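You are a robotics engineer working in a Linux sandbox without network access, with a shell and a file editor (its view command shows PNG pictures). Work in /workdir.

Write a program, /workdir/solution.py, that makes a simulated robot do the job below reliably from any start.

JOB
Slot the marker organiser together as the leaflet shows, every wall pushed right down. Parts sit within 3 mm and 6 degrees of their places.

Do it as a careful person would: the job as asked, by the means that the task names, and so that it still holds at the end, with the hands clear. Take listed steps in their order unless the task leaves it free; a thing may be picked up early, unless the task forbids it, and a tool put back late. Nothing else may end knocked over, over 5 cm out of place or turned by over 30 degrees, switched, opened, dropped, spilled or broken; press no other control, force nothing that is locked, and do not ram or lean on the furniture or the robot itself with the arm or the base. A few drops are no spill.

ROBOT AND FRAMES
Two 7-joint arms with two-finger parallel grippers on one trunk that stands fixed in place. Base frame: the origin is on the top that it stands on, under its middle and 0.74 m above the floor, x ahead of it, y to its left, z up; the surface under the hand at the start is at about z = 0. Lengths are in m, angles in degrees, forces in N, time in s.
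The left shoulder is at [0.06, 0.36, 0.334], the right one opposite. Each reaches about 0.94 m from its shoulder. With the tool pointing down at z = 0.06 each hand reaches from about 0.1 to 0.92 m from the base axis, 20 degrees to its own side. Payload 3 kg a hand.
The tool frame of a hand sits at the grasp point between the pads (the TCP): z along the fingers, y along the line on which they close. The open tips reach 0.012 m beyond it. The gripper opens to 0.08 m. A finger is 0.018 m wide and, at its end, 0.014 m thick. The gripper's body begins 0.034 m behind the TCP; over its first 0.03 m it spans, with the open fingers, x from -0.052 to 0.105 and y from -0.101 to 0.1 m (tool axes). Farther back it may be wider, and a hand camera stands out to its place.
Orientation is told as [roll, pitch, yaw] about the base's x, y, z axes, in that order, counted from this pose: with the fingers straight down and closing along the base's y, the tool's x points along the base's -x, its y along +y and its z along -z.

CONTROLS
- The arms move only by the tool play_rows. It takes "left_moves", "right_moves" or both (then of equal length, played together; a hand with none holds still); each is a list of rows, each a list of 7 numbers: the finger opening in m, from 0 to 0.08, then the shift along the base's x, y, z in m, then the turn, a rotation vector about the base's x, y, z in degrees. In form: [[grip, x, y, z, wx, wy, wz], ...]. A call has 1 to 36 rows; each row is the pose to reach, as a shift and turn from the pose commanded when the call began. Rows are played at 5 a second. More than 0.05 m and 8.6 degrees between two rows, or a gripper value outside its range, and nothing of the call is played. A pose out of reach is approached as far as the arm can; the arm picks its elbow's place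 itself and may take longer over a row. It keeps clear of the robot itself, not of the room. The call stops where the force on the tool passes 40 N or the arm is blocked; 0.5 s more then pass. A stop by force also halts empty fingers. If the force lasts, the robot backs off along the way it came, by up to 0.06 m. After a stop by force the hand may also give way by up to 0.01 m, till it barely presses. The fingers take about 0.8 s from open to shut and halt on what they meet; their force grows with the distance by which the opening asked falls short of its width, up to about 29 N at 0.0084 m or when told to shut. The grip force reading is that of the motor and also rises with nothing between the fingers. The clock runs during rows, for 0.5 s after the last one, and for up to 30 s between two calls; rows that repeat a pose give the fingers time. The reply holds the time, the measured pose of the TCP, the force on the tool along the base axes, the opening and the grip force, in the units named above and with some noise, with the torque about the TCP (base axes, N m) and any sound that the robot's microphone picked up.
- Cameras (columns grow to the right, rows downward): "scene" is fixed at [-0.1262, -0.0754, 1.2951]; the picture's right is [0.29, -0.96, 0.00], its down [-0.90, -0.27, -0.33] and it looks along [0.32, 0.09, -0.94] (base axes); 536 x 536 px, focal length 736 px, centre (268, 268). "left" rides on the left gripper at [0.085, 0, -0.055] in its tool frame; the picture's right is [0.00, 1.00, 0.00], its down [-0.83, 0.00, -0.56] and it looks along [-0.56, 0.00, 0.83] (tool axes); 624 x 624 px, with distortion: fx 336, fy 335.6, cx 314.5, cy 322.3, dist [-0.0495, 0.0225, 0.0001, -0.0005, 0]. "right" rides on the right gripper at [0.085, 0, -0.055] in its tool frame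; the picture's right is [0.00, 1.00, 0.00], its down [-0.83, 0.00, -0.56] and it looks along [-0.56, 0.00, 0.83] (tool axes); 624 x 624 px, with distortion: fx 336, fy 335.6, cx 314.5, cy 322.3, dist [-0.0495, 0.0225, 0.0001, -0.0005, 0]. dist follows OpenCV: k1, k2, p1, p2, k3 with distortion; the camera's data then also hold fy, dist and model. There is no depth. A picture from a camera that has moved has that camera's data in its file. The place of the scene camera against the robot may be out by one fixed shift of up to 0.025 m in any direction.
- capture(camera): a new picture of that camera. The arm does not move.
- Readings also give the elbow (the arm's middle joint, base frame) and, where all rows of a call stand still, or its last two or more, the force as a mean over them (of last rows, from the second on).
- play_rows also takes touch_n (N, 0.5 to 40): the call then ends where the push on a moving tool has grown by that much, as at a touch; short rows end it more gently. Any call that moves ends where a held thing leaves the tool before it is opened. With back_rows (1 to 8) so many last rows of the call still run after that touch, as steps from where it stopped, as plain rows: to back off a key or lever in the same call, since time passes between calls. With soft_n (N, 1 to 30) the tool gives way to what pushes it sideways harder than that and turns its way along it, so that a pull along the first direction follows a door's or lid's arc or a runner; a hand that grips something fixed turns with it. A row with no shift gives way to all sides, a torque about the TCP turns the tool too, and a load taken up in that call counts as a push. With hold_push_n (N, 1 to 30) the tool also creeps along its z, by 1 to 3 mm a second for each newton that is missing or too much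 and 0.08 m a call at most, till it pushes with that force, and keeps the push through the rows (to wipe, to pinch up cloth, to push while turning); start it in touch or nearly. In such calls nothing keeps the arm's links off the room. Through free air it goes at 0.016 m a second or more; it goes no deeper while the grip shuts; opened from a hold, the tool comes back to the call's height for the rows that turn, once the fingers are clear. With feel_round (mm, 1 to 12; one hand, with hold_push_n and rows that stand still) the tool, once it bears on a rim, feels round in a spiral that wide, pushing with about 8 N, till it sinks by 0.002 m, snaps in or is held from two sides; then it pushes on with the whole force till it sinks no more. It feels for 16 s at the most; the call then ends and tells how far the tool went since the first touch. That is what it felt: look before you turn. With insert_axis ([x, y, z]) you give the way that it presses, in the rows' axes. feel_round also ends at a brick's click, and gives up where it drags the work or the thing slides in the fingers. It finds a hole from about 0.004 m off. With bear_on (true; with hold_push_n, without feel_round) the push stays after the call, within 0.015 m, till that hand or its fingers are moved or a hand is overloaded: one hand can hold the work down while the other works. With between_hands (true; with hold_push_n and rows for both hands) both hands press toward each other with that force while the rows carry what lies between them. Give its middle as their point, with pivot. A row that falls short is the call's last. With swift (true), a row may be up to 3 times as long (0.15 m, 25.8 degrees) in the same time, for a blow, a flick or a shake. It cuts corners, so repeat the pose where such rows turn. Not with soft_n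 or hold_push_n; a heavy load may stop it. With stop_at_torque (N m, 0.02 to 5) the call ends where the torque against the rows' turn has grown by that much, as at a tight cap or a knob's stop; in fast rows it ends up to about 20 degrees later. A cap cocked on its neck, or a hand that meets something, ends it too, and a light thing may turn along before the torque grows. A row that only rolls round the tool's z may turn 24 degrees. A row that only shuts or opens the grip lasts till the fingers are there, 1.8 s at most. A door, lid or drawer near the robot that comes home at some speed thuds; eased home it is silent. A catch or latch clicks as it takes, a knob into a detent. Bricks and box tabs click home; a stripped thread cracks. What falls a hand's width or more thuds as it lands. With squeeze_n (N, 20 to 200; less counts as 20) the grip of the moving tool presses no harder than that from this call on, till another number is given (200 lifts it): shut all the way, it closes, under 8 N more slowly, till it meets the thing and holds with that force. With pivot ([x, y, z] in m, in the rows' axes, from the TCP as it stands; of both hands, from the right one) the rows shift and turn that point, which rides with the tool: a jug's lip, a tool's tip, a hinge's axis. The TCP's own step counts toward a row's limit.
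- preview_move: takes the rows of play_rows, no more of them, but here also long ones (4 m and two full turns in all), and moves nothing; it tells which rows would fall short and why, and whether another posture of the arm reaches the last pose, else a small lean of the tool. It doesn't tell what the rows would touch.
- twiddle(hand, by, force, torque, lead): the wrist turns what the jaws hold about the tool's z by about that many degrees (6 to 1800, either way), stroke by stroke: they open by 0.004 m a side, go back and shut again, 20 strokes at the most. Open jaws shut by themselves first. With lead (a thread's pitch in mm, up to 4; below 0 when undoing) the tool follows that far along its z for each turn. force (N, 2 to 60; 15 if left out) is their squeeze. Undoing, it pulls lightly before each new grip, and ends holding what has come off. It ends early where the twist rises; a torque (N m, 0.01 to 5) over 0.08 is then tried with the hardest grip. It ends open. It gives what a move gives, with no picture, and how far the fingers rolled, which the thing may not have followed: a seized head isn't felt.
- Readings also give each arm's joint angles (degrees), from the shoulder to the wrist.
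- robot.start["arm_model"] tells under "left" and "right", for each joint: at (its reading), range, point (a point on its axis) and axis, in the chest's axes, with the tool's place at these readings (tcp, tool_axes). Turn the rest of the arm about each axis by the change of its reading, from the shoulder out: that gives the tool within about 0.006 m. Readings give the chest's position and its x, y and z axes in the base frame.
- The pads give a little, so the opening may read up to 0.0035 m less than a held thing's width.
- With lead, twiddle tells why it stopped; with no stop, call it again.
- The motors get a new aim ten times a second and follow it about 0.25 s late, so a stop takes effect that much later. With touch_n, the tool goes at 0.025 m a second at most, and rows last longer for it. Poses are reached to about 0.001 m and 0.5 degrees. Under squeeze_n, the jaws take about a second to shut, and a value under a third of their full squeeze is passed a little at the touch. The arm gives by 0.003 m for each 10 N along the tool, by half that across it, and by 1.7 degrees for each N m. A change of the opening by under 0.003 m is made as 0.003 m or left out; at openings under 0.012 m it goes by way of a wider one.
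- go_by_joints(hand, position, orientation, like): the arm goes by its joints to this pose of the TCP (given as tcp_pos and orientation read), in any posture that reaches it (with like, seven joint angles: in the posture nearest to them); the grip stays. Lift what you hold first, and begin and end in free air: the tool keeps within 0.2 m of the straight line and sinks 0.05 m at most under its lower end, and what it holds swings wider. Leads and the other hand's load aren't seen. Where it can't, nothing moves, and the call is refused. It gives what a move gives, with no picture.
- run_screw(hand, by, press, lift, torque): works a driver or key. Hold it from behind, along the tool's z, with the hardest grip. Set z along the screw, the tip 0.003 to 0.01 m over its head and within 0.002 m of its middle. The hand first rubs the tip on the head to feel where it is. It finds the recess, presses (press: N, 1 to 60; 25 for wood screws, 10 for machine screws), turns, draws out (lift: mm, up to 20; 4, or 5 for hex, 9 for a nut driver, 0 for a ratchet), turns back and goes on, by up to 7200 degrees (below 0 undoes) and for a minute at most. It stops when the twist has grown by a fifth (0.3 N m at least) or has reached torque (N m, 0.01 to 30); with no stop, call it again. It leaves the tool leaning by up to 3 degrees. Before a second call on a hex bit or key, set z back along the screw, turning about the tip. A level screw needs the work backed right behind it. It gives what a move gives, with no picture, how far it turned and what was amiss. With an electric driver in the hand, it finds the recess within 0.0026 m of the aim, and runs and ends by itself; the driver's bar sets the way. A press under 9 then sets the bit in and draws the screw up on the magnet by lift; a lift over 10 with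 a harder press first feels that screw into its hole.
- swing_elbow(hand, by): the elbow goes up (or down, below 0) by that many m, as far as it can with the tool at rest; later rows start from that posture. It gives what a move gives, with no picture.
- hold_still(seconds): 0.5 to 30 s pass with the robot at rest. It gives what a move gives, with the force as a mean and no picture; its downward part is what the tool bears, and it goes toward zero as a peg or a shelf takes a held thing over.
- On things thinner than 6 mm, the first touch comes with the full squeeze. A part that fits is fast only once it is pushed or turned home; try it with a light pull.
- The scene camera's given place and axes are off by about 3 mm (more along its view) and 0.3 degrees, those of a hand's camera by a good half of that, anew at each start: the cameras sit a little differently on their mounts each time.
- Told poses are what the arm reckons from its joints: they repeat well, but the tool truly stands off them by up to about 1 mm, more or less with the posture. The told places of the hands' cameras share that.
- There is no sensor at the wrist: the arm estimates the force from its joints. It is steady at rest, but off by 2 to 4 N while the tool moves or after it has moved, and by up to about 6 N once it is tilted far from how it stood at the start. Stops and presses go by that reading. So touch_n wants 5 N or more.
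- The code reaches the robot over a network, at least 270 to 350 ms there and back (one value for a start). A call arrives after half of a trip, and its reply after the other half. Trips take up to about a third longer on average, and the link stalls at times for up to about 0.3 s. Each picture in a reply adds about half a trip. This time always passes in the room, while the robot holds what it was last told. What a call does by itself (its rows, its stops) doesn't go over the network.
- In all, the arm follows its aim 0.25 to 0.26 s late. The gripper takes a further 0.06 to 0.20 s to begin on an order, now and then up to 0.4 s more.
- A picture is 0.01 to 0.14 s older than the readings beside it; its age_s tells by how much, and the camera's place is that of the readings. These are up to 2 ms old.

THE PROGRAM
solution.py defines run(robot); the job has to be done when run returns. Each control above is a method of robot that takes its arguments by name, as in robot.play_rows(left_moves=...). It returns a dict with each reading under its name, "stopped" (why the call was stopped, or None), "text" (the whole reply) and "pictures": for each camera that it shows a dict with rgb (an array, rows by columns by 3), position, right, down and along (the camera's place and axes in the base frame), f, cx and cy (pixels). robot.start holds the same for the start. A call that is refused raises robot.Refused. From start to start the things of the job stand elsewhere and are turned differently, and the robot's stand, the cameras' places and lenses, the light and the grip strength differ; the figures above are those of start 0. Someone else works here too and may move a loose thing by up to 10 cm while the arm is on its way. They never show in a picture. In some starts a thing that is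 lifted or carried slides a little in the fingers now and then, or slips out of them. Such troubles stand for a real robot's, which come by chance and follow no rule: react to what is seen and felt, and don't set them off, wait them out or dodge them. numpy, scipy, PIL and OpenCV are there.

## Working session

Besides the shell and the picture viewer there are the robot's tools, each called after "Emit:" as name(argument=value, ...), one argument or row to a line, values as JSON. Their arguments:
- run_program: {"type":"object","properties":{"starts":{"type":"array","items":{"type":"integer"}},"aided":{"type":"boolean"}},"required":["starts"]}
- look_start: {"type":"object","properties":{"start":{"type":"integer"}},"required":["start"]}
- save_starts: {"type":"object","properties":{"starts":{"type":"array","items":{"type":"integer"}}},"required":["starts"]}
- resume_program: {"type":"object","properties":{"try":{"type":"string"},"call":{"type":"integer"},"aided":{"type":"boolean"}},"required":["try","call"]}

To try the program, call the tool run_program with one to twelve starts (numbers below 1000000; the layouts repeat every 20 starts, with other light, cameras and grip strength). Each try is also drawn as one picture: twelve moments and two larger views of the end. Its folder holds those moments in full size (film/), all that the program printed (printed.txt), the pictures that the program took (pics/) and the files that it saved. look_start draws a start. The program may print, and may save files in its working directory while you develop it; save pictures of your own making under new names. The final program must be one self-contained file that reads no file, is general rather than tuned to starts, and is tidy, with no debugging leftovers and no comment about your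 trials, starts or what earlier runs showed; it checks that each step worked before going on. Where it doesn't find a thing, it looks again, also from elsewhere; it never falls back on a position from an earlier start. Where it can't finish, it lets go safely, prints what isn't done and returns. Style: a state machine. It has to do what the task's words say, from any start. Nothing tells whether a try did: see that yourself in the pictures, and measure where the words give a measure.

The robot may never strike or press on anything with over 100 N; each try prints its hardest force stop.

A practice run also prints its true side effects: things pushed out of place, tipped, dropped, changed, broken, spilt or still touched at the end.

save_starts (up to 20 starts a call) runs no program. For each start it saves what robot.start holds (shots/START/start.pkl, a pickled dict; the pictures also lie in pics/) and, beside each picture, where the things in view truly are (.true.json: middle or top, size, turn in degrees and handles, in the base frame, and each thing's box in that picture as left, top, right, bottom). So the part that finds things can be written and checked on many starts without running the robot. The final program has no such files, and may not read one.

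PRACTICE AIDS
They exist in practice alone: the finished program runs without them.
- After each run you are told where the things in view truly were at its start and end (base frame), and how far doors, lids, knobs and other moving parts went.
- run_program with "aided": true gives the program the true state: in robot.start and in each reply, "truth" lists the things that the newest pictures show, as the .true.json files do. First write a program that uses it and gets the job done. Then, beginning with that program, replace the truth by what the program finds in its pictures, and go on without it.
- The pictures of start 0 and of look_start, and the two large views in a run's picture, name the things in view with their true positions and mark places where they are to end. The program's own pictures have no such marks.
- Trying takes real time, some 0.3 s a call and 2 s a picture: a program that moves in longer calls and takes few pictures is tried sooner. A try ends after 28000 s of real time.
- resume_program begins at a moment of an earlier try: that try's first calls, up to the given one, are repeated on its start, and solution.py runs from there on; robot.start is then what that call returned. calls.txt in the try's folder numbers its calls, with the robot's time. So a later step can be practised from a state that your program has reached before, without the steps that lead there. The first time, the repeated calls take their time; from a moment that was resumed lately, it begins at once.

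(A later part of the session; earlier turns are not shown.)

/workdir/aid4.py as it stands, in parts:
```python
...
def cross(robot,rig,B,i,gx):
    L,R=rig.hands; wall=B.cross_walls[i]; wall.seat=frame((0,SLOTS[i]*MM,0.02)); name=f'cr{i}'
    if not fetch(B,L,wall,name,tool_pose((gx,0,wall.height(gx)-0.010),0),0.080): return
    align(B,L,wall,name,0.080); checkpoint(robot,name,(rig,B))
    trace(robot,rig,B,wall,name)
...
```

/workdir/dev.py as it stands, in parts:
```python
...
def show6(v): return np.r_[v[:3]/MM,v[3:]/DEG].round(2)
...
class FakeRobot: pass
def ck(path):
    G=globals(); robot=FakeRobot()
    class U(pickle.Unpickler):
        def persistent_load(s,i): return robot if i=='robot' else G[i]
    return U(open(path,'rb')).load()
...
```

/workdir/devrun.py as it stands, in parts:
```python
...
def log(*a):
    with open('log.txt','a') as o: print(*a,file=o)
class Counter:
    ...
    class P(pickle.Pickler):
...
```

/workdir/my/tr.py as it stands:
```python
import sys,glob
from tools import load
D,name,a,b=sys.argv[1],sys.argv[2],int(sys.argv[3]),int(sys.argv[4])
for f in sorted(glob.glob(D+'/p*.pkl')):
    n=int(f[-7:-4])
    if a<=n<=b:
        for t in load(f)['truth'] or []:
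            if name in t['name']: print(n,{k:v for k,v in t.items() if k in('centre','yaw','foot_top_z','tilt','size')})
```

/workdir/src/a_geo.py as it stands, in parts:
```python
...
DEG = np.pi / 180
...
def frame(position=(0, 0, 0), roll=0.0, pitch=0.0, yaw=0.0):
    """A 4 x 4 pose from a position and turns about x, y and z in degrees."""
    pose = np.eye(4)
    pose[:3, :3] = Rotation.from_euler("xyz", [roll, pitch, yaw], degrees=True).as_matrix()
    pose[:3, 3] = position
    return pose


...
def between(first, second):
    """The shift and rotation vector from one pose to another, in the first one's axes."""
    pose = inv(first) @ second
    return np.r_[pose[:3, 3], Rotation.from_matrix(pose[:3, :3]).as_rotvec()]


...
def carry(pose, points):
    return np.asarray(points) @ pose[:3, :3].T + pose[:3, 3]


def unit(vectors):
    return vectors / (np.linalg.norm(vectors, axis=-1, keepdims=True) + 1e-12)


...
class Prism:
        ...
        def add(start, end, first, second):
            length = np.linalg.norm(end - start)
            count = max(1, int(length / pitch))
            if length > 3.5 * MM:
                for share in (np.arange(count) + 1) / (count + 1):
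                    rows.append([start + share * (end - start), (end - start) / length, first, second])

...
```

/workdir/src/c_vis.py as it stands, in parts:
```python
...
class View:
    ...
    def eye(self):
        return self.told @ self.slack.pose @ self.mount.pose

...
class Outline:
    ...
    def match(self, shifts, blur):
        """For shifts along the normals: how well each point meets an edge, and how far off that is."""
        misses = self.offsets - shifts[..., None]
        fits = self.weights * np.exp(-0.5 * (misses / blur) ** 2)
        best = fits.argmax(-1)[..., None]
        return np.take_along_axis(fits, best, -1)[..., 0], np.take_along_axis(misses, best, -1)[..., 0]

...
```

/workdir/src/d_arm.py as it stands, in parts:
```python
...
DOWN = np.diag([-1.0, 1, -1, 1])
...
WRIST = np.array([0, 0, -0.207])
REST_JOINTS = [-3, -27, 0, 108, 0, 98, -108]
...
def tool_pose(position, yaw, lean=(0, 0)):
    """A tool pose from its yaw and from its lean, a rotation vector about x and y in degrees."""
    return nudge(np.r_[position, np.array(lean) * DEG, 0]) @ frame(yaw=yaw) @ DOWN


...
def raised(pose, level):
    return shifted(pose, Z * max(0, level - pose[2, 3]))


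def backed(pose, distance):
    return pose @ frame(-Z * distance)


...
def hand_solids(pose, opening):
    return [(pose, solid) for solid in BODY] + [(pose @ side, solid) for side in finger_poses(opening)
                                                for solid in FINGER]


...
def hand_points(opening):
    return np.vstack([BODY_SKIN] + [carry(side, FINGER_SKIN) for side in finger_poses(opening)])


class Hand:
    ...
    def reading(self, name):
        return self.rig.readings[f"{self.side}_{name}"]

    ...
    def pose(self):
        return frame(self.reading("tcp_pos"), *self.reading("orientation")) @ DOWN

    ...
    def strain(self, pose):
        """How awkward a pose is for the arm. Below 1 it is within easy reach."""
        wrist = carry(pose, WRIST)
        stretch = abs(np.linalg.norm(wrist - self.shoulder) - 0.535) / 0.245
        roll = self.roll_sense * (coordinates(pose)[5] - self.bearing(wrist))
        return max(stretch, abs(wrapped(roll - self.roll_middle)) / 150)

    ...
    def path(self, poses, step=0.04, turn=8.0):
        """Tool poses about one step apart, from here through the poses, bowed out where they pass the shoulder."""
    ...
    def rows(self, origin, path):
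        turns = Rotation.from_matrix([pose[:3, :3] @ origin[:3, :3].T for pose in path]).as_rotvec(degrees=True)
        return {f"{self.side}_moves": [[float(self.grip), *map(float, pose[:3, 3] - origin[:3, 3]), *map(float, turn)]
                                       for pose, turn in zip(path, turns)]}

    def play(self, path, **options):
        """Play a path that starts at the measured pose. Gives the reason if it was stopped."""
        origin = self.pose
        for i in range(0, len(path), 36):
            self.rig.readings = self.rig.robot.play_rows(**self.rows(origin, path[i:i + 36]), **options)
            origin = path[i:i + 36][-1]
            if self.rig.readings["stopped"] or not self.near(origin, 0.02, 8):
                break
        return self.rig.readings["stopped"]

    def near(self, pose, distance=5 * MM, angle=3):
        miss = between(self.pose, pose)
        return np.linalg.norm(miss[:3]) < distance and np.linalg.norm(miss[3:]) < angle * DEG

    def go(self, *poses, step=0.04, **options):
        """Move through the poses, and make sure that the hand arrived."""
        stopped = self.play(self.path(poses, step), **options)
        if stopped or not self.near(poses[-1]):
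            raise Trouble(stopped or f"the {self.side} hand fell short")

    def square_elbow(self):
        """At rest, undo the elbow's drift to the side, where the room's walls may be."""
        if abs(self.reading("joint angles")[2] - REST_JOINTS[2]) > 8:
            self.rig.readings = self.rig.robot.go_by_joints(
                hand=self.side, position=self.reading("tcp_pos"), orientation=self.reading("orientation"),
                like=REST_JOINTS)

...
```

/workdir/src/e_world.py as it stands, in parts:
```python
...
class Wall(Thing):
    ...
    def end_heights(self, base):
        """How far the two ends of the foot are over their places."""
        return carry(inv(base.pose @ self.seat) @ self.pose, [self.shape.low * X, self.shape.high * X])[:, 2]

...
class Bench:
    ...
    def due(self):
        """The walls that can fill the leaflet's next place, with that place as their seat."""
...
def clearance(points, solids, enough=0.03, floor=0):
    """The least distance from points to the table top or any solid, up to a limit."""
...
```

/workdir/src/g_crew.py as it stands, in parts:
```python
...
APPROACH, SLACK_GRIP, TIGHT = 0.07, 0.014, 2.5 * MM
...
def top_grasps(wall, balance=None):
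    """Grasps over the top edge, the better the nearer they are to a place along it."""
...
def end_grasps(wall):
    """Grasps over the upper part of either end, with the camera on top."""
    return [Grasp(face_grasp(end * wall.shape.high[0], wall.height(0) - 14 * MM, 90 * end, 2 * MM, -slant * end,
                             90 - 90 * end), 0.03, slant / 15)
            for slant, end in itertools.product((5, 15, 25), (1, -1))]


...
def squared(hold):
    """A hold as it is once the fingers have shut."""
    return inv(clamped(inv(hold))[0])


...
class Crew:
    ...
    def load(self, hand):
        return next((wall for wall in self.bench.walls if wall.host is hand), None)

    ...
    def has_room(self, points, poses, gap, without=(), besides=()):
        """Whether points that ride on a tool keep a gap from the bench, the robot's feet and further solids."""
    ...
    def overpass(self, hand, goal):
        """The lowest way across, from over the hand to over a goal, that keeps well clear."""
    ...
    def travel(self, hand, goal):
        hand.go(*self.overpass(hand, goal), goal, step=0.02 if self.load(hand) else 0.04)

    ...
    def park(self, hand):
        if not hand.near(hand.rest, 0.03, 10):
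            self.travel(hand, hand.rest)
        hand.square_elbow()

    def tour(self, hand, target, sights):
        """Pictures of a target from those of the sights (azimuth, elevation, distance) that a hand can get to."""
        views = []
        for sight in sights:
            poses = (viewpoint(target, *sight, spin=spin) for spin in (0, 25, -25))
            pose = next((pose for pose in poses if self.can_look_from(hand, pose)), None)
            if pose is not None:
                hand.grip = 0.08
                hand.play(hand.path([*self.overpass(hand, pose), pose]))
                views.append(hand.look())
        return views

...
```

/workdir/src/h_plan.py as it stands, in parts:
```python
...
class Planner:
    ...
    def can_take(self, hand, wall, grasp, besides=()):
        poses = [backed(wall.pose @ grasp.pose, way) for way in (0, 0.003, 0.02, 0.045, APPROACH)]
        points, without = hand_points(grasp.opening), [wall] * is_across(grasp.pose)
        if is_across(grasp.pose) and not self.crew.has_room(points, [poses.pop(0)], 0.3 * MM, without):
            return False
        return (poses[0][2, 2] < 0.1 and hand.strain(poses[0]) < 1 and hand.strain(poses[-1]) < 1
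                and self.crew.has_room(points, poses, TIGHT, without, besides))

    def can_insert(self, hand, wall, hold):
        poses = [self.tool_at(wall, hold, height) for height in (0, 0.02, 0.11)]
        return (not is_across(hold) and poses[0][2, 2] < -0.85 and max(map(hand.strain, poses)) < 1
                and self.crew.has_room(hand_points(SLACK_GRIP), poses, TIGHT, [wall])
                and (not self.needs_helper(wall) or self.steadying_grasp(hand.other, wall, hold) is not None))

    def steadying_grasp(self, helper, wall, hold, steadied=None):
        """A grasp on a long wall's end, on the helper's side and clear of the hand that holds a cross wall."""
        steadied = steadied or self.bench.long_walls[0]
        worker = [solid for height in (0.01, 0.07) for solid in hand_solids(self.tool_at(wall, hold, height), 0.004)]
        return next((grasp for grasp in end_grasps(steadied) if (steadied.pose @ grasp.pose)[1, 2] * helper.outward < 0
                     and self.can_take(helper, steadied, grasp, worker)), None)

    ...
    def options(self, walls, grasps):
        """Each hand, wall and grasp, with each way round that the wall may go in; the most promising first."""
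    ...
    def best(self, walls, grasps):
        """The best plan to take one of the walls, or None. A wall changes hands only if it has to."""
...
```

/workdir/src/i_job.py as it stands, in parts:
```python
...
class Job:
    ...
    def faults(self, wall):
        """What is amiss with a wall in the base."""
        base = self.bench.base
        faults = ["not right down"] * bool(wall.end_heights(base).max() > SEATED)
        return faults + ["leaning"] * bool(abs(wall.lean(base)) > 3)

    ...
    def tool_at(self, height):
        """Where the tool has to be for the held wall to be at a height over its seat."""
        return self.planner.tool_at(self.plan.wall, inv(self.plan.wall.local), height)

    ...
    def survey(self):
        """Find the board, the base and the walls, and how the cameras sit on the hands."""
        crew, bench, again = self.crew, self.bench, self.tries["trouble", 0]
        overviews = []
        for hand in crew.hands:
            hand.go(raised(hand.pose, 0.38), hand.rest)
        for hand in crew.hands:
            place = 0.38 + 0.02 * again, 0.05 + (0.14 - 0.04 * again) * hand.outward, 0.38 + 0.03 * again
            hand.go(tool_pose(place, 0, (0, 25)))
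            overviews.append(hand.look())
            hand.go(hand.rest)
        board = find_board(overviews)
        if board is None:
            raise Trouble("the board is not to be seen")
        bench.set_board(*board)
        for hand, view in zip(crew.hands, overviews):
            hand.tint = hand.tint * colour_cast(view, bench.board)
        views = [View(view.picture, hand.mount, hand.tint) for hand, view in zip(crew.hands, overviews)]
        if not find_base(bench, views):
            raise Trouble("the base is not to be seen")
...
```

Emit:
run_program(
  starts=[43,25],
  aided=true,
)

```text
start 43: the program ran to its end; ended at 471 s after 210 calls; force stops 0; side effects: pressed on wall right with the arm or base; picture: runs/032_start43/film.png
truly, at the start (base frame, m): yellow long wall middle [0.361, 0.172, 0.034], turned -90.0 degrees; orange long wall middle [0.237, 0.172, 0.041], turned -90.0 degrees; red long wall middle [0.423, 0.172, 0.048], turned -90.0 degrees; blue long wall middle [0.299, 0.172, 0.055], turned -90.0 degrees; sloping cross wall middle [0.315, -0.188, 0.052], turned 0.0 degrees; sloping cross wall middle [0.315, -0.228, 0.052], turned -180.0 degrees; sloping cross wall middle [0.315, -0.268, 0.052], turned 0.0 degrees; sloping cross wall middle [0.315, -0.308, 0.052], turned 0.0 degrees; sloping cross wall middle [0.315, -0.348, 0.052], turned -180.0 degrees; organiser leaflet middle [0.629, 0.07, 0.133], turned -91.0 degrees; organiser work board middle [0.355, -0.05, 0.012], turned -90.0 degrees; grooved organiser base middle [0.315, -0.05, 0.019], turned -90.0 degrees
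truly, at the end (base frame, m): yellow long wall middle [0.256, -0.05, 0.046], turned -90.0 degrees; orange long wall middle [0.296, -0.05, 0.053], turned -90.0 degrees; red long wall middle [0.336, -0.05, 0.061], turned -90.0 degrees; blue long wall middle [0.375, -0.05, 0.067], turned -90.0 degrees; sloping cross wall middle [0.315, -0.188, 0.052], turned 0.0 degrees; sloping cross wall middle [0.315, -0.228, 0.052], turned -180.0 degrees; sloping cross wall middle [0.315, -0.268, 0.052], turned 0.0 degrees; sloping cross wall middle [0.315, -0.308, 0.052], turned 0.0 degrees; sloping cross wall middle [0.315, -0.348, 0.052], turned -180.0 degrees
Not done: the cross wall is not in the base.
Not done: the cross wall is not in the base.
Not done: the cross wall is not in the base.
Not done: the cross wall is not in the base.
Not done: the cross wall is not in the base.
 Rb Lr Lr* Ro Ry [194 choose: there is no way to take the cross wall] recover look_again [203 look_again: stopped in row 13 (left hand): the arm was blocked (forearm on somethi] recover look_again [204 look_again: stopped in row 3 (left hand): the arm was blocked (forearm on somethin] recover look_again [205 look_again: stopped in row 3 (left hand): the arm was blocked (forearm on somethin] recover look_again [206 look_again: stopped in row 3 (left hand): the arm was blocked (forearm on somethin] recover look_again [207 look_again: stopped in row 4 (left hand): the arm was blocked (forearm on somethin] recover look_again [208 look_again: stopped in row 3 (left hand): the arm was blocked (forearm on somethin] recover look_again [209 look_again: stopped in row 4 (left hand): the arm was blocked (forearm on somethin] recover

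start 25: the program ran to its end; ended at 696 s after 257 calls; force stops 0; side effects: none; picture: runs/032_start25/film.png
truly, at the start (base frame, m): yellow long wall middle [0.361, 0.372, 0.034], turned -90.0 degrees; orange long wall middle [0.237, 0.372, 0.041], turned -90.0 degrees; red long wall middle [0.423, 0.372, 0.048], turned -90.0 degrees; blue long wall middle [0.299, 0.372, 0.055], turned -90.0 degrees; sloping cross wall middle [0.315, 0.012, 0.052], turned 0.0 degrees; sloping cross wall middle [0.315, -0.028, 0.052], turned -180.0 degrees; sloping cross wall middle [0.315, -0.068, 0.052], turned 0.0 degrees; sloping cross wall middle [0.315, -0.108, 0.052], turned 0.0 degrees; sloping cross wall middle [0.315, -0.148, 0.052], turned -180.0 degrees; organiser leaflet middle [0.634, 0.135, 0.133], turned -93.0 degrees; organiser work board middle [0.355, 0.15, 0.012], turned -90.0 degrees; grooved organiser base middle [0.315, 0.15, 0.019], turned -90.0 degrees
truly, at the end (base frame, m): yellow long wall middle [0.361, 0.37, 0.034], turned -90.0 degrees; orange long wall middle [0.237, 0.37, 0.041], turned -90.0 degrees; red long wall middle [0.335, 0.148, 0.06], turned -90.0 degrees; blue long wall middle [0.375, 0.149, 0.067], turned -90.0 degrees; sloping cross wall middle [0.315, 0.01, 0.052], turned 0.0 degrees; sloping cross wall middle [0.315, -0.03, 0.052], turned -180.0 degrees; sloping cross wall middle [0.315, -0.07, 0.052], turned 0.0 degrees; sloping cross wall middle [0.315, -0.11, 0.052], turned 0.0 degrees; sloping cross wall middle [0.315, -0.15, 0.052], turned -180.0 degrees
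Not done: the orange is not in the base.
Not done: the yellow is not in the base.
Not done: the cross wall is not in the base.
Not done: the cross wall is not in the base.
Not done: the cross wall is not in the base.
Not done: the cross wall is not in the base.
Not done: the cross wall is not in the base.
 Rb [39 bring: stopped in row 4 (right hand): the held thing left the tool; the comma] recover look_again Rb [59 bring: stopped in row 5 (right hand): the held thing left the tool; the comma] recover look_again Rb Lr [140 choose: there is no way to take the orange] recover look_again [157 choose: there is no way to take the orange] recover look_again [174 choose: there is no way to take the orange] recover look_again [190 choose: there is no way to take the orange] recover look_again [206 choose: there is no way to take the orange] recover look_again [224 choose: there is no way to take the orange] recover look_again [240 choose: there is no way to take the orange] recover look_again [257 choose: there is no way to take the orange] recover
```

```bash
cd /workdir && awk '/== choose 34/{f=1} f' runs/032_start43/log.txt | grep -E "measure|==|!!|go_by|stopp|preview" | cut -c1-230 | head -75; grep -B8 -m1 "forearm" runs/032_start43/log.txt | cut -c1-200
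```

```text
195 l 15 t=433.7 [0.3701, 0.0161, 0.2742] [0.0, -16.8, -129.6] F [-0.7, 2.8, -0.4] w 0.0796 [24, -11, 18, 140, 26, 52, -103]  
196 cap left
197 l 15 t=438.1 [0.2604, 0.0162, 0.2743] [0.0, -17.2, -50.0] F [0.3, 1.6, -0.3] w 0.0796 [21, -38, 44, 160, 38, 37, -16]  
198 cap left
199 l 11 t=441.8 [0.3195, -0.0501, 0.2707] [0.3, 3.2, -0.3] F [-1.1, 2.2, -2.1] w 0.0796 [-16, -16, 71, 133, 22, 56, 41]  
200 cap left
201 l 15 t=446.2 [0.3156, -0.094, 0.266] [-0.2, 13.1, -90.1] F [-0.9, 1.4, -0.4] w 0.0796 [-7, 20, 74, 118, -25, 71, -11]  
202 cap left
203 l 18 t=450.9 [0.3974, 0.2274, 0.4695] [-0.3, 5.5, -97.8] F [-0.4, 2.4, -2.2] w 0.0796 [-85, 57, 137, 128, -39, 104, -36] stopped in row 13 (left hand): the arm was blocked (forearm on something ou
```

```bash
cd /workdir && python3 - <<'E'
p='src/d_arm.py'; s=open(p).read()
old=s[s.index("    def play(self, path"):s.index("    def near(self")]
new='''    def play(self, path, free=False, **options):
        """Play a path that starts at the measured pose. Gives the reason if it was stopped.

        In free air it is played in pieces, and the elbow is kept up in between."""
        origin = self.pose
        for piece in np.array_split(path, -(-len(path) // (12 if free else 36))):
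            self.rig.readings = self.rig.robot.play_rows(**self.rows(origin, piece), **options)
            origin, stopped = piece[-1], self.rig.readings["stopped"]
            if stopped or not self.near(origin, 0.02, 8):
                break
            if free:
                self.raise_elbow()
        return stopped

    def raise_elbow(self):
        """Undo the elbow's drift to the side, where the room's walls may be."""
        sideways = unit(np.cross(Z, carry(self.pose, WRIST) - self.shoulder))
        if abs((self.reading("elbow") - self.shoulder) @ sideways) > 0.05:
            self.rig.readings = self.rig.robot.swing_elbow(hand=self.side, by=0.2)

'''
s=s.replace(old,new)
s=s.replace('''    def square_elbow(self):
        """At rest, undo the elbow's drift to the side, where the room's walls may be."""
        if abs(self.reading("joint angles")[2] - REST_JOINTS[2]) > 8:''','''    def untwist(self):
        """At rest, take up the usual posture again."""
        if np.abs(np.subtract(self.reading("joint angles"), REST_JOINTS)).max() > 40:''')
open(p,'w').write(s)
p='src/g_crew.py'; s=open(p).read()
s=s.replace("hand.square_elbow()","hand.untwist()")
s=s.replace("goal, step=0.02 if self.load(hand) else 0.04)","goal, step=0.02 if self.load(hand) else 0.04, free=True)")
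s=s.replace("hand.play(hand.path([*self.overpass(hand, pose), pose]))","hand.play(hand.path([*self.overpass(hand, pose), pose]), free=True)")
open(p,'w').write(s)
p='src/i_job.py'; s=open(p).read()
s=s.replace("hand.go(raised(hand.pose, 0.38), hand.rest)","hand.go(raised(hand.pose, 0.38), hand.rest, free=True)")
s=s.replace("hand.go(tool_pose(place, 0, (0, 25)))","hand.go(tool_pose(place, 0, (0, 25)), free=True)")
s=s.replace("            hand.go(hand.rest)\n","            hand.go(hand.rest, free=True)\n")
open(p,'w').write(s)
E
ls runs/032_start43/*choose* runs/032_start25/*choose*; awk '/== choose 34/{f=1} f' runs/032_start43/log.txt | head -3;  grep -E "measure|==|!!|go_by|stopp" runs/032_start43/log.txt | cut -c1-200 | head -62
```

```text
runs/032_start25/ck_032_choose.ck
runs/032_start25/ck_052_choose.ck
runs/032_start25/ck_072_choose.ck
runs/032_start25/ck_103_choose.ck
runs/032_start25/ck_138_choose.ck
runs/032_start25/ck_157_choose.ck
runs/032_start25/ck_174_choose.ck
runs/032_start25/ck_190_choose.ck
runs/032_start25/ck_206_choose.ck
runs/032_start25/ck_224_choose.ck
runs/032_start25/ck_240_choose.ck
runs/032_start25/ck_257_choose.ck
runs/032_start43/ck_036_choose.ck
runs/032_start43/ck_068_choose.ck
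runs/032_start43/ck_100_choose.ck
runs/032_start43/ck_127_choose.ck
runs/032_start43/ck_159_choose.ck
runs/032_start43/ck_192_choose.ck
== survey 0
22 l go_by_joints t=65.8 [0.4499, 0.4202, 0.5807] [-0.4, 0.0, -100.4] F [-0.1, 2.6, 0.4] w 0.08 [-6, -26, -2, 108, -1, 98, -108]  
36 r go_by_joints t=101.6 [0.4498, -0.4193, 0.5802] [0.2, 0.3, 100.3] F [0.0, 1.0, 0.7] w 0.08 [-6, -26, -2, 108, -1, 98, -108]  
== choose 36
== pick 37 right blue [0.0,0.0,80.0,0.0,0.0,-0.0]
== bring 42
   measure [314.8,-48.9,9.1,-0.0,-0.0,0.0]  sup 0.8
== insert 45
   measure [314.8,-49.6,9.3,-0.0,-0.0,0.0]  sup 0.74 held [-0.4,-0.4,32.7,-0.0,0.1,-0.2] 0.72
   measure [314.8,-49.1,9.1,-0.0,-0.0,0.0]  sup 0.76 held [0.5,-0.0,13.6,0.1,-0.3,0.3] 0.7
   measure [315.0,-49.2,9.1,-0.0,-0.0,0.0]  sup 0.76 held [0.1,0.0,0.0,0.0,-0.1,0.1] 0.67
   measure [314.3,-49.7,8.9,-0.0,-0.0,0.1] b[0.0,0.0,0.1,-0.3,0.0,0.1] sup 0.73
== choose 68
== pick 71 left red [0.0,0.0,70.0,0.0,0.0,180.0]
== bring 76
   measure [314.5,-50.3,8.9,-0.0,-0.0,0.0] b[0.1,-0.0,0.2,-0.1,0.0,-0.0] sup 0.73
== insert 79
   measure [315.2,-50.6,8.8,0.0,-0.0,0.1] b[0.2,-0.0,0.2,-0.3,-0.0,-0.0] sup 0.68 held [1.0,0.8,33.8,0.1,-0.5,-0.2] 0.7
   measure [315.0,-50.7,8.8,-0.0,-0.0,0.1] b[0.2,-0.0,0.1,-0.3,0.0,-0.0] sup 0.68 held [0.3,0.3,14.2,0.1,-0.2,0.2] 0.69
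   measure [315.5,-50.2,8.9,0.0,-0.0,-0.0] b[0.2,-0.0,0.3,-0.3,-0.0,0.0] sup 0.64 held [-0.6,-0.3,3.9,-0.2,1.6,0.1] 0.61
   measure [315.1,-50.6,9.0,0.0,-0.0,-0.2] b[0.1,-0.0,0.1,-0.2,0.1,0.0] r[-0.2,0.1,4.1,-0.0,1.5,0.0] sup 0.67
== choose 100
== pick 103 left red [-54.0,0.0,73.0,0.0,0.0,180.0]
   measure [315.3,-51.5,9.1,0.0,-0.0,-0.2] b[0.1,-0.0,0.1,-0.2,0.0,-0.0] r[-0.1,0.0,4.3,-0.0,1.4,0.0] sup 0.73
== insert 108
   measure [315.4,-50.8,9.1,0.0,-0.0,-0.1] b[-0.0,-0.1,0.1,-0.3,-0.1,0.0] sup 0.69 held [-0.8,-0.1,4.1,0.2,1.8,-0.1] 0.66
   measure [315.5,-50.3,9.1,0.0,-0.0,-0.1] b[-0.1,-0.1,0.1,-0.2,-0.0,0.0] sup 0.71 held [0.2,-0.2,1.2,0.1,-0.7,-0.0] 0.67
   measure [315.1,-50.0,9.0,0.0,-0.0,-0.2] b[-0.0,-0.0,0.1,-0.1,-0.1,-0.0] r[0.0,0.0,1.1,0.1,-0.7,0.0] sup 0.69
== choose 127
== pick 130 right orange [0.0,0.0,61.0,0.0,0.0,0.0]
== bring 135
   measure [315.2,-49.0,9.2,-0.0,-0.0,-0.1] b[0.0,0.0,0.1,-0.2,-0.0,-0.0] r[0.0,0.0,1.3,-0.0,-0.6,0.0] sup 0.7
== insert 138
   measure [316.1,-49.7,9.2,0.0,-0.0,-0.1] b[0.1,0.0,-0.0,-0.3,0.1,0.0] r[0.1,0.1,1.0,-0.2,-0.6,0.0] sup 0.66 held [-0.0,1.0,32.7,0.1,-0.1,0.3] 0.7
   measure [316.4,-49.8,9.0,0.0,-0.0,-0.1] b[0.1,0.1,-0.1,-0.3,0.1,0.0] r[0.0,0.1,1.0,-0.2,-0.5,0.1] sup 0.63 held [0.6,0.2,13.9,0.1,-0.1,-0.2] 0.51
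   measure [316.4,-50.0,9.1,0.0,-0.0,-0.2] b[0.1,0.1,-0.2,-0.5,0.1,0.0] r[0.1,0.0,0.8,-0.4,-0.5,0.1] sup 0.63 held [0.1,-0.1,-0.2,0.0,0.1,-0.1] 0.57
   measure [315.2,-49.9,9.1,-0.0,-0.0,-0.2] b[0.1,0.0,-0.0,-0.2,0.0,0.0] r[-0.0,0.1,1.0,-0.0,-0.5,0.1] o[0.1,0.0,-0.1,-0.2,0.1,-0.1] sup 0.65
== choose 159
161 r go_by_joints t=341.5 [0.449, -0.4204, 0.5803] [-0.1, -0.2, 100.1] F [0.1, 1.0, -0.7] w 0.0134 [-7, -26, -1, 108, 0, 98, -108]  
== pick 163 right yellow [0.0,0.0,47.0,0.0,0.0,-0.0]
== bring 168
   measure [315.6,-49.0,9.2,-0.0,-0.0,-0.2] b[0.0,-0.0,0.0,-0.1,0.0,0.0] r[-0.0,-0.0,1.1,0.0,-0.5,0.0] o[0.0,-0.0,0.1,0.5,-0.0,-0.0] sup 0.66
== insert 171
   measure [316.2,-49.7,9.4,0.0,-0.0,-0.2] b[0.1,-0.0,-0.3,-0.2,0.1,-0.0] r[0.1,0.0,0.8,-0.0,-0.4,0.1] o[0.1,0.0,-0.2,0.2,0.1,-0.0] sup 0.61 held [-0.4,0.2,31.6,0.1,0.1,0.1] 0.69
   measure [315.3,-49.9,9.4,0.0,-0.0,-0.2] b[0.0,-0.0,-0.6,-0.1,0.1,-0.0] r[-0.1,0.0,0.4,-0.0,-0.1,0.1] o[0.1,-0.0,-0.4,0.0,0.1,-0.0] sup 0.58 held [0.4,0.2,13.7,0.1,0.2,0.1] 0.7
   measure [316.2,-49.6,9.3,0.0,-0.0,-0.2] b[0.0,-0.0,-0.6,-0.3,0.1,0.0] r[-0.1,0.1,0.4,-0.3,-0.1,0.0] o[0.0,0.0,-0.4,-0.1,0.1,-0.0] sup 0.56 held [-0.4,0.6,-0.6,-0.1,0.1,-0.1] 0.7
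   measure [315.1,-49.9,9.2,0.0,-0.0,-0.1] b[0.1,-0.0,-0.4,-0.3,0.2,-0.0] r[-0.0,0.0,0.5,0.1,-0.3,0.1] o[0.1,0.0,-0.3,0.3,0.1,-0.0] y[-0.1,0.1,-0.5,-0.1,-0.0,-0.0] sup 0.6
== choose 192
!! there is no way to take the cross wall
== recover 194
== look_again 194
203 l 18 t=450.9 [0.3974, 0.2274, 0.4695] [-0.3, 5.5, -97.8] F [-0.4, 2.4, -2.2] w 0.0796 [-85, 57, 137, 128, -39, 104, -36] stopped in row 13 (left hand): the arm was blocked (forearm on something ou
!! stopped in row 13 (left hand): the arm was blocked (forearm on something outside); the commanded pose is now the measured one
== recover 203
== look_again 203
204 l 8 t=453.5 [0.3991, 0.2327, 0.4799] [-0.1, 5.2, -99.0] F [0.4, 1.1, -2.4] w 0.0796 [-88, 55, 138, 126, -37, 103, -40] stopped in row 3 (left hand): the arm was blocked (forearm on something outsi
!! stopped in row 3 (left hand): the arm was blocked (forearm on something outside); the commanded pose is now the measured one
== recover 204
== look_again 204
205 l 8 t=455.5 [0.4031, 0.2437, 0.4874] [0.3, 5.3, -99.3] F [-1.3, 0.5, -0.5] w 0.0796 [-88, 56, 139, 126, -38, 104, -42] stopped in row 3 (left hand): the arm was blocked (forearm on something outsi
!! stopped in row 3 (left hand): the arm was blocked (forearm on something outside); the commanded pose is now the measured one
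== recover 205
```

```bash
cd /workdir && sed -n '/^== insert 79/,/^== choose 127/p' runs/032_start43/log.txt | grep -v -E " cap |cpu|measure" | cut -c1-110; python3 my/tr.py runs/032_start43 red 84 127; cat > my/t1.py <<'E'
from dev import *
FakeRobot.preview_move=lambda s,**k:{'text':'every row is in reach'}
job=ck('runs/032_start43/ck_127_choose.ck'); B=job.bench; P=job.planner; C=job.crew
w=B.long_walls[1]; print(job.faults(w),w.end_heights(B.base)*1000,job.tries)
print(P.best([w],lambda w:top_grasps(w,0.054)))
job=ck('runs/032_start43/ck_192_choose.ck'); B=job.bench; P=job.planner; C=job.crew
w=B.due()[0]; L,R=C.hands
for g in top_grasps(w)[:2]:
  for h in C.hands:
    poses=[P.tool_at(w,g.pose,z) for z in(0,.02,.11)]
    print(h.side,P.can_take(h,w,g),[round(h.strain(p),2) for p in poses],C.has_room(hand_points(SLACK_GRIP),poses,TIGHT,[w]),P.steadying_grasp(h.other,w,g.pose) is not None)
rear=B.long_walls[0]; hold=top_grasps(w)[0].pose
for g in end_grasps(rear):
    p=rear.pose@g.pose
    print(p[:3,3],p[:3,2],round(L.strain(p),2),round(L.strain(backed(p,.07)),2),P.can_take(L,rear,g),[clearance(carry(p,hand_points(.03)),hand_solids(P.tool_at(w,hold,z),.004))*1000 for z in(.01,.07)],[(t.name,round(clearance(carry(p,hand_points(.03)),[(t.pose,t.shape)])*1000,1)) for t in B.things+[B.board,B.leaflet] if clearance(carry(p,hand_points(.03)),[(t.pose,t.shape)])<.005])
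E
python3 my/t1.py
```

```text
== insert 79
80 preview ['right'] every row is in reach
81 r 13 t=204.7 [0.3956, -0.1817, 0.2176] [0.3, -30.2, 115.0] F [-0.1, 0.7, 0.1] w 0.08 [4, -15, 13, 154, 42, 
84 l 2 t=207.8 [0.3348, -0.051, 0.1045] [-0.1, -0.6, -89.6] F [0.1, 1.5, -0.6] w 0.004 [18, 19, 36, 138, -22, 
87 l 1 t=210.8 [0.335, -0.0507, 0.101] [-0.1, -0.6, -90.1] F [-0.2, 1.9, 1.0] w 0.004 [18, 19, 35, 138, -23, 2
88 l 2 t=212.1 [0.3348, -0.0509, 0.0973] [0.0, -1.0, -90.1] F [-1.3, 1.2, 1.5] w 0.004 [19, 20, 35, 138, -24, 
89 l 2 t=213.3 [0.3354, -0.0506, 0.0963] [0.3, -1.3, -89.9] F [-2.0, 5.4, 9.2] w 0.004 [19, 20, 34, 138, -24, 
90 l 12 t=216.6 [0.3353, -0.0508, 0.0961] [0.3, -1.2, -89.9] F [-1.3, 5.2, 7.9] w 0.004 [19, 20, 34, 138, -24,
91 l 2 t=217.9 [0.3359, -0.0508, 0.0957] [0.2, -1.4, -90.0] F [-2.1, 8.0, 13.0] w 0.004 [19, 20, 34, 138, -24,
92 l 2 t=219.1 [0.3359, -0.0505, 0.0952] [0.3, -1.5, -89.9] F [-2.6, 11.6, 17.6] w 0.004 [19, 20, 34, 138, -24
93 l 12 t=222.4 [0.336, -0.0498, 0.0945] [0.2, -1.3, -89.9] F [-2.9, 10.5, 16.8] w 0.004 [19, 20, 34, 138, -24
94 l 1 t=223.5 [0.3356, -0.0499, 0.0945] [0.2, -1.3, -89.9] F [-0.4, 6.4, 3.1] w 0.004 [19, 20, 34, 138, -24, 
97 l 1 t=226.8 [0.3355, -0.05, 0.0944] [0.2, -1.1, -89.9] F [0.6, 1.6, -1.1] w 0.014 [19, 20, 34, 138, -24, 26
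98 l 2 t=228.1 [0.3348, -0.0498, 0.1631] [0.2, -0.7, -89.8] F [0.0, 0.7, -2.7] w 0.014 [12, 9, 43, 139, -10, 3
== choose 100
101 l 18 t=234.3 [0.4506, 0.4201, 0.5803] [0.1, -0.2, -100.0] F [0.3, 1.6, -0.6] w 0.014 [-1, -26, -5, 108, -2
102 r 13 t=237.8 [0.4501, -0.4192, 0.5808] [-0.1, 0.2, 100.2] F [-0.5, 0.2, -0.8] w 0.08 [-15, -26, 4, 108, 2,
103 preview ['left'] every row is in reach
== pick 103 left red [-54.0,0.0,73.0,0.0,0.0,180.0]
104 l 19 t=243.2 [0.3341, -0.1015, 0.1698] [-0.2, -1.2, -90.2] F [-1.0, 1.6, -0.9] w 0.018 [17, 16, 42, 130, -
106 l 3 t=245.4 [0.335, -0.1027, 0.1294] [0.3, -1.6, -90.1] F [-0.9, 0.6, 0.0] w 0.018 [20, 21, 38, 130, -22, 
107 l 2 t=247.4 [0.3356, -0.1038, 0.0998] [-0.2, -1.6, -90.1] F [-0.8, 1.5, 0.2] w 0.018 [23, 26, 34, 129, -26
108 l 1 t=248.7 [0.3356, -0.1038, 0.0997] [-0.2, -1.6, -90.1] F [-0.8, 1.7, 0.2] w 0.0032 [23, 26, 34, 129, -2
== insert 108
109 preview ['right'] every row is in reach
110 r 12 t=252.4 [0.4103, -0.2124, 0.2408] [0.4, -29.7, 114.7] F [0.1, 1.6, -0.1] w 0.08 [3, -17, 8, 152, 37, 
113 l 2 t=255.2 [0.3361, -0.104, 0.0996] [-0.1, -0.8, -90.1] F [-1.5, 6.6, 9.6] w 0.0032 [23, 26, 34, 129, -26
114 l 12 t=258.5 [0.3354, -0.1052, 0.0977] [0.0, -0.2, -90.1] F [-0.5, 2.8, 4.1] w 0.0032 [24, 26, 34, 128, -2
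115 l 2 t=259.8 [0.3357, -0.1054, 0.0972] [0.0, 0.0, -90.1] F [-0.7, 0.7, 7.0] w 0.0032 [24, 26, 34, 128, -27,
116 l 12 t=263.0 [0.3355, -0.1058, 0.096] [0.0, -0.1, -90.1] F [0.3, -0.8, 2.7] w 0.0032 [24, 26, 34, 128, -27
117 l 2 t=264.2 [0.3358, -0.1059, 0.0955] [0.0, 0.0, -90.1] F [-0.2, -0.1, 6.3] w 0.0032 [24, 26, 33, 128, -27
118 l 12 t=267.5 [0.3356, -0.1062, 0.0941] [0.0, -0.2, -90.1] F [-1.1, -0.2, 4.9] w 0.0032 [24, 27, 33, 128, -
119 l 2 t=268.8 [0.3358, -0.1062, 0.0941] [0.0, -0.2, -90.1] F [-1.7, 1.3, 7.6] w 0.0032 [24, 27, 33, 128, -27
120 l 2 t=270.1 [0.3361, -0.1062, 0.0941] [0.0, -0.2, -90.1] F [-2.4, -0.1, 11.8] w 0.0032 [24, 27, 33, 128, -
121 l 1 t=271.1 [0.3357, -0.1055, 0.0943] [0.0, -0.3, -90.1] F [-0.4, -1.6, 0.0] w 0.0032 [24, 26, 33, 128, -2
124 l 1 t=274.0 [0.3356, -0.1046, 0.0932] [0.0, -0.3, -90.1] F [-0.3, 0.8, 0.0] w 0.0142 [24, 26, 33, 128, -27
125 l 2 t=275.4 [0.3352, -0.1047, 0.163] [0.0, -0.4, -90.1] F [0.0, 0.4, 0.0] w 0.0142 [19, 17, 40, 129, -17, 
== choose 127
85 {'centre': [0.335, -0.05, 0.074], 'size': [0.17, 0.004, 0.077], 'yaw': -90.0, 'tilt': 0, 'foot_top_z': [0.035, 0.112]}
86 {'centre': [0.335, -0.05, 0.074], 'size': [0.17, 0.004, 0.077], 'yaw': -90.0, 'tilt': 0, 'foot_top_z': [0.035, 0.112]}
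95 {'centre': [0.335, -0.05, 0.063], 'size': [0.17, 0.004, 0.077], 'yaw': -90.0, 'tilt': 2, 'foot_top_z': [0.022, 0.105]}
96 {'centre': [0.336, -0.05, 0.063], 'size': [0.17, 0.004, 0.077], 'yaw': -90.0, 'tilt': 2, 'foot_top_z': [0.022, 0.105]}
99 {'centre': [0.335, -0.05, 0.063], 'size': [0.17, 0.004, 0.077], 'yaw': -90.0, 'tilt': 2, 'foot_top_z': [0.022, 0.105]}
100 {'centre': [0.335, -0.05, 0.063], 'size': [0.17, 0.004, 0.077], 'yaw': -90.0, 'tilt': 2, 'foot_top_z': [0.022, 0.105]}
105 {'centre': [0.335, -0.05, 0.063], 'size': [0.17, 0.004, 0.077], 'yaw': -90.0, 'tilt': 2, 'foot_top_z': [0.022, 0.105]}
111 {'centre': [0.336, -0.05, 0.063], 'size': [0.17, 0.004, 0.077], 'yaw': -90.0, 'tilt': 2, 'foot_top_z': [0.022, 0.105]}
112 {'centre': [0.336, -0.05, 0.063], 'size': [0.17, 0.004, 0.077], 'yaw': -90.0, 'tilt': 2, 'foot_top_z': [0.022, 0.105]}
122 {'centre': [0.336, -0.05, 0.061], 'size': [0.17, 0.004, 0.077], 'yaw': -90.0, 'tilt': 1, 'foot_top_z': [0.021, 0.1]}
123 {'centre': [0.336, -0.05, 0.061], 'size': [0.17, 0.004, 0.077], 'yaw': -90.0, 'tilt': 1, 'foot_top_z': [0.021, 0.1]}
126 {'centre': [0.336, -0.05, 0.061], 'size': [0.17, 0.004, 0.077], 'yaw': -90.0, 'tilt': 1, 'foot_top_z': [0.021, 0.1]}
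127 {'centre': [0.336, -0.05, 0.061], 'size': [0.17, 0.004, 0.077], 'yaw': -90.0, 'tilt': 1, 'foot_top_z': [0.021, 0.1]}
['not right down'] [0.1  2.12] Counter({('seat', <dev.Wall object at 0x7f4b3603de50>): 1})
None
left False [np.float64(0.66), np.float64(0.66), np.float64(0.66)] True False
right False [np.float64(0.61), np.float64(0.61), np.float64(0.61)] True False
left False [np.float64(0.54), np.float64(0.54), np.float64(0.54)] True False
right False [np.float64(0.59), np.float64(0.59), np.float64(0.59)] True False
[0.38 0.03 0.1 ] [-0.   -1.   -0.08] 1.04 0.96 False [np.float64(15.187914252862727), np.float64(15.187914252862727)] []
[ 0.37 -0.13  0.1 ] [ 0.    1.   -0.09] 1.07 1.31 False [np.float64(14.012574146762976), np.float64(14.012574146762963)] [('cross wall', np.float64(-2.0)), ('cross wall', np.float64(2.5)), ('cross wall', np.float64(0.1))]
[0.38 0.03 0.1 ] [-0.   -0.97 -0.26] 1.04 0.97 False [np.float64(-3.9455236824771505), np.float64(-4.268856076413641)] []
[ 0.37 -0.13  0.1 ] [ 0.    0.97 -0.26] 1.01 1.24 False [np.float64(-3.4284856237477705), np.float64(-5.465719895104054)] [('cross wall', np.float64(-1.2)), ('cross wall', np.float64(0.2)), ('cross wall', np.float64(4.6)), ('cross wall', np.float64(4.1))]
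[0.38 0.03 0.1 ] [-0.   -0.91 -0.42] 1.06 0.99 False [np.float64(-17.036251978598788), np.float64(-16.064954840102395)] []
[ 0.37 -0.13  0.1 ] [ 0.    0.91 -0.42] 0.93 1.15 False [np.float64(-18.15513416083224), np.float64(-16.514139096314327)] [('cross wall', np.float64(-1.4))]
```

```bash
cd /workdir && grep -h -E "^[0-9]+ l " runs/028_start43/log.txt runs/025*/log.txt 2>/dev/null| awk '{o=$8; gsub(/[\[,]/,"",o); if (o<-60||o>60) print}' | cut -c1-170 | head -12; cat > my/t1.py <<'E'
from dev import *
FakeRobot.preview_move=lambda s,**k:{'text':'every row is in reach'}
job=ck('runs/032_start43/ck_127_choose.ck'); B=job.bench; P=job.planner; C=job.crew
w=B.long_walls[1]
O=P.options([w],lambda w:top_grasps(w,0.054)); print(len(O))
for h,w,g,way in O[:6]:
    p=w.pose@g.pose
    print(h.side,show6(between(np.eye(4),g.pose@DOWN)),P.can_take(h,w,g),P.can_insert(h,w,squared(g.pose)),[(t.name,round(clearance(carry(p,hand_points(.018)),[(t.pose,t.shape)])*1000,1)) for t in B.things+[B.board,B.leaflet] if clearance(carry(p,hand_points(.018)),[(t.pose,t.shape)])<.005])
E
python3 my/t1.py
```

```text
5 l 16 t=16.4 [0.4498, 0.42, 0.5801] [-0.5, 0.0, -100.2] F [-1.4, 0.9, -1.4] w 0.08 [25, -29, -23, 108, -11, 100, -98]  
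9 l 18 t=32.9 [0.333, -0.0517, 0.202] [-0.1, 3.0, -0.1] F [-1.8, 3.3, 0.0] w 0.08 [23, 3, 33, 136, 1, 43, 55]  
13 l 15 t=43.7 [0.3128, -0.0575, 0.2029] [-0.3, -2.0, -89.7] F [0.1, 1.7, -1.1] w 0.08 [21, 1, 38, 140, 2, 38, -32]  
19 l 21 t=56.8 [0.4497, 0.4211, 0.5799] [-0.1, -0.4, -99.9] F [-0.9, 1.7, -1.6] w 0.08 [28, -30, -25, 108, -12, 99, -96]  
63 l 2 t=153.6 [0.4229, 0.1723, 0.109] [-0.4, -0.3, -89.7] F [-0.2, 2.0, -0.3] w 0.0178 [46, 4, -18, 154, 5, 22, -66]  
64 l 2 t=155.7 [0.4232, 0.1724, 0.0791] [-0.1, -0.1, -90.3] F [0.2, 0.5, 0.1] w 0.0178 [45, 10, -15, 154, 10, 16, -70]  
80 l 2 t=179.0 [0.3347, -0.0509, 0.0914] [-0.1, -0.4, -90.1] F [-1.9, 4.5, 10.9] w 0.004 [61, 17, -4, 139, 4, 24, -37]  
81 l 2 t=180.3 [0.3348, -0.0512, 0.091] [-0.1, -0.3, -90.2] F [-2.8, 5.3, 14.5] w 0.004 [61, 17, -4, 138, 4, 24, -37]  
119 l 15 t=240.0 [0.4493, 0.4198, 0.5793] [-0.2, -0.2, -100.1] F [-0.3, 0.5, -1.7] w 0.08 [42, -34, -33, 107, -18, 102, -90]  
130 l 15 t=260.4 [0.3152, 0.0812, 0.2176] [-0.2, -29.9, -114.7] F [1.9, 3.0, -1.5] w 0.08 [79, -27, -42, 163, 22, 32, -94]  
151 l 2 t=289.4 [0.2557, -0.1046, 0.1039] [-0.6, -2.0, -89.2] F [-0.8, 1.8, -0.7] w 0.0182 [90, 17, -21, 137, 17, 26, -35]  
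152 l 2 t=291.5 [0.2544, -0.1056, 0.0735] [-0.1, -1.3, -89.7] F [-0.3, 0.9, -0.6] w 0.0182 [88, 22, -19, 136, 19, 23, -36]  
280
left [ 54.   0.  66.   0.   0. 180.] False False [('blue', np.float64(1.5))]
right [54.  0. 66.  0.  0.  0.] False False [('blue', np.float64(1.5))]
left [ 54.   0.  70.   0.   0. 180.] False True [('blue', np.float64(1.6))]
right [54.  0. 70.  0.  0.  0.] False True [('blue', np.float64(1.6))]
left [ 54.     0.    66.    15.69   0.   179.32] False False [('blue', np.float64(-0.2))]
right [54.  0. 66.  0. 10.  0.] False False [('blue', np.float64(-0.2))]
```

```bash
cd /workdir && ls runs/025*/ | head; cat > my/ik.py <<'E'
from dev import *
import my.fk as F
def joints(hand,pose):
    z,back=pose[:3,2],carry(pose,WRIST)-hand.shoulder
    out=unit(back-z*(back@z))
    for _ in range(6):
        wrist=back-0.088*out; r=np.linalg.norm(wrist); along=wrist/r; up=unit(Z-along*along[2])
        dip=np.arccos(np.clip((r*r+0.3928**2-0.3266**2)/(2*r*0.3928),-1,1))+0.2116
        fore=along*np.cos(dip)-up*np.sin(dip)
        out=unit(out+unit(fore-z*(fore@z)))
    return r,np.arccos(fore@z)/DEG,np.arctan2(out@pose[:3,1],-out@pose[:3,0])/DEG
job=ck('runs/032_start43/ck_192_choose.ck'); H={h.side[0]:h for h in job.crew.hands}
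import re,ast
rows=[]
for f in ('runs/028_start43/log.txt','runs/032_start43/log.txt'):
  for l in open(f):
    m=re.match(r'(\d+) ([lr]) \S+ t=\S+ (\[.*?\]) (\[.*?\]) F \[.*?\] w \S+ (\[.*?\])',l)
    if m:
        pose=frame(eval(m[3]),*eval(m[4]))@DOWN; q=eval(m[5]); h=H[m[2]]
        rows.append((m[2],np.round(joints(h,pose),2),q,round(h.strain(pose),2),round(pose[2,2],2)))
seen=set()
for r in rows:
    k=(r[0],r[2][6]//25,r[4]>-.5,r[2][3]//15)
    if k not in seen: seen.add(k); print(*r)
B=job.bench; rear=B.long_walls[0]
for g in end_grasps(rear): print(joints(H['l'],rear.pose@g.pose))
E
python3 my/ik.py
```

```text
calls.txt
ck_252_cr1.ck
ck_305_cr2.ck
ck_357_cr3.ck
ck_411_cr4.ck
cr1_rack.pkl
cr2_rack.pkl
cr3_rack.pkl
cr4_rack.pkl
e10_obs.pkl
l [  0.55  97.57 108.82] [24, -29, -23, 108, -11, 99, -98] 0.43 -1.0
r [   0.55   97.66 -109.15] [14, -27, -16, 108, -7, 98, -102] 0.43 -1.0
l [  0.45  92.71 -21.44] [13, -20, 8, 130, 11, 93, 19] 0.45 -0.91
r [ 0.49 90.56 31.51] [10, -12, 22, 122, 17, 92, 28] 0.53 -0.9
l [  0.42  42.88 -53.02] [23, 3, 33, 136, 1, 43, 55] 0.67 -1.0
l [  0.42  45.97 130.7 ] [17, 3, 39, 136, 5, 46, -128] 0.54 -0.99
l [ 0.4  38.33 32.77] [21, 1, 38, 140, 2, 38, -32] 0.19 -1.0
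l [ 0.65 77.94 21.61] [43, 37, 34, 77, -22, 81, -12] 0.81 -0.99
l [  0.61  66.11 -64.19] [47, 26, 23, 91, -8, 66, 70] 0.73 -1.0
r [ 0.34 40.49 45.67] [6, -14, 43, 151, 17, 42, 35] 0.62 -1.0
r [   0.34   44.4  -137.93] [29, -11, 19, 150, 12, 45, -142] 0.59 -0.99
r [  0.32  36.54 -40.91] [18, -16, 34, 155, 17, 38, -51] 0.53 -1.0
r [  0.56  67.87 -24.72] [25, 19, 43, 105, -17, 70, -16] 0.43 -0.99
r [ 0.52 58.42 59.52] [28, 9, 34, 115, -3, 58, 64] 0.71 -1.0
r [   0.55   97.05 -108.6 ] [21, -29, -21, 108, -10, 98, -98] 0.42 -1.0
r [  0.5  40.3 -24.7] [44, 21, 22, 120, -12, 41, -17] 0.2 -1.0
r [  0.35  27.53 -44.87] [27, 4, 17, 149, -3, 28, -43] 0.38 -1.0
l [  0.39  47.23 117.29] [53, -3, -24, 142, 41, 46, -116] 0.31 -0.87
l [ 0.32 28.27 63.06] [46, -3, -19, 155, -2, 28, -62] 0.52 -1.0
r [   0.32   51.5  -124.58] [37, -16, -19, 156, 33, 48, -120] 0.58 -0.87
r [  0.31  37.31 -36.7 ] [50, -15, 3, 157, 1, 37, -38] 0.58 -1.0
l [  0.32  43.15 114.51] [80, -21, -46, 157, 26, 35, -101] 0.59 -0.87
r [  0.52  39.16 -30.  ] [54, 27, 6, 114, -4, 39, -27] 0.31 -1.0
l [  0.29  41.28 111.72] [79, -27, -42, 163, 22, 32, -94] 0.72 -0.87
r [   0.26   58.9  -122.11] [47, -40, -37, 168, 9, 51, -102] 0.84 -0.87
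l [  0.65  56.75 106.63] [77, 46, -5, 77, 4, 57, -109] 0.84 -1.0
l [  0.42  38.55 -54.17] [94, 8, -40, 135, 8, 39, 49] 0.66 -1.0
l [  0.39  39.95 175.4 ] [26, -2, 37, 142, -11, 40, -176] 0.92 -0.99
l [  0.55  98.13 109.12] [-6, -26, -2, 108, -1, 98, -108] 0.43 -1.0
r [  0.3   37.2  177.63] [43, -16, 13, 158, -6, 37, -187] 0.97 -0.99
l [ 0.41 29.23 34.1 ] [16, 16, 38, 138, -19, 31, -21] 0.17 -1.0
l [ 0.45 37.09 32.08] [17, 16, 42, 130, -16, 38, -20] 0.09 -1.0
r [  0.47  36.35 -18.13] [-53, -33, 124, 123, 40, 45, -45] 0.18 -1.0
r [  0.48  28.38 -19.28] [-60, -40, 133, 121, 49, 40, -51] 0.18 -1.0
r [  0.3   28.67 -37.33] [-64, 14, 112, 157, -26, 32, -19] 0.58 -1.0
r [   0.55   97.42 -108.91] [-101, 55, 136, 105, -39, 115, -68] 0.43 -1.0
l [  0.28  29.93 -14.93] [21, -38, 44, 160, 38, 37, -16] 0.69 -0.96
l [  0.43  53.37 -54.73] [-16, -16, 71, 133, 22, 56, 41] 0.68 -1.0
l [ 0.5  66.71 24.46] [-7, 20, 74, 118, -25, 71, -11] 0.18 -0.97
l [ 0.44 85.16 72.96] [-85, 57, 137, 128, -39, 104, -36] 0.19 -1.0
l [ 0.47 88.69 83.8 ] [-102, 50, 142, 124, -33, 102, -53] 0.26 -1.0
l [ 0.49 91.52 93.34] [-110, 49, 143, 119, -31, 103, -63] 0.32 -1.0
(np.float64(0.3578831010342898), np.float64(83.24607885462315), np.float64(-4.706227832761059))
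(np.float64(0.7549730813725116), np.float64(144.9814550164364), np.float64(34.80778766424896))
(np.float64(0.34967830217504114), np.float64(71.09158171338824), np.float64(-9.114594609253977))
(np.float64(0.7324305389040467), np.float64(138.17118902142113), np.float64(31.341619119009522))
(np.float64(0.3483276810076195), np.float64(58.617824054953914), np.float64(-14.16933116770763))
(np.float64(0.7070195113637233), np.float64(122.28788398415148), np.float64(24.384704759745194))
```

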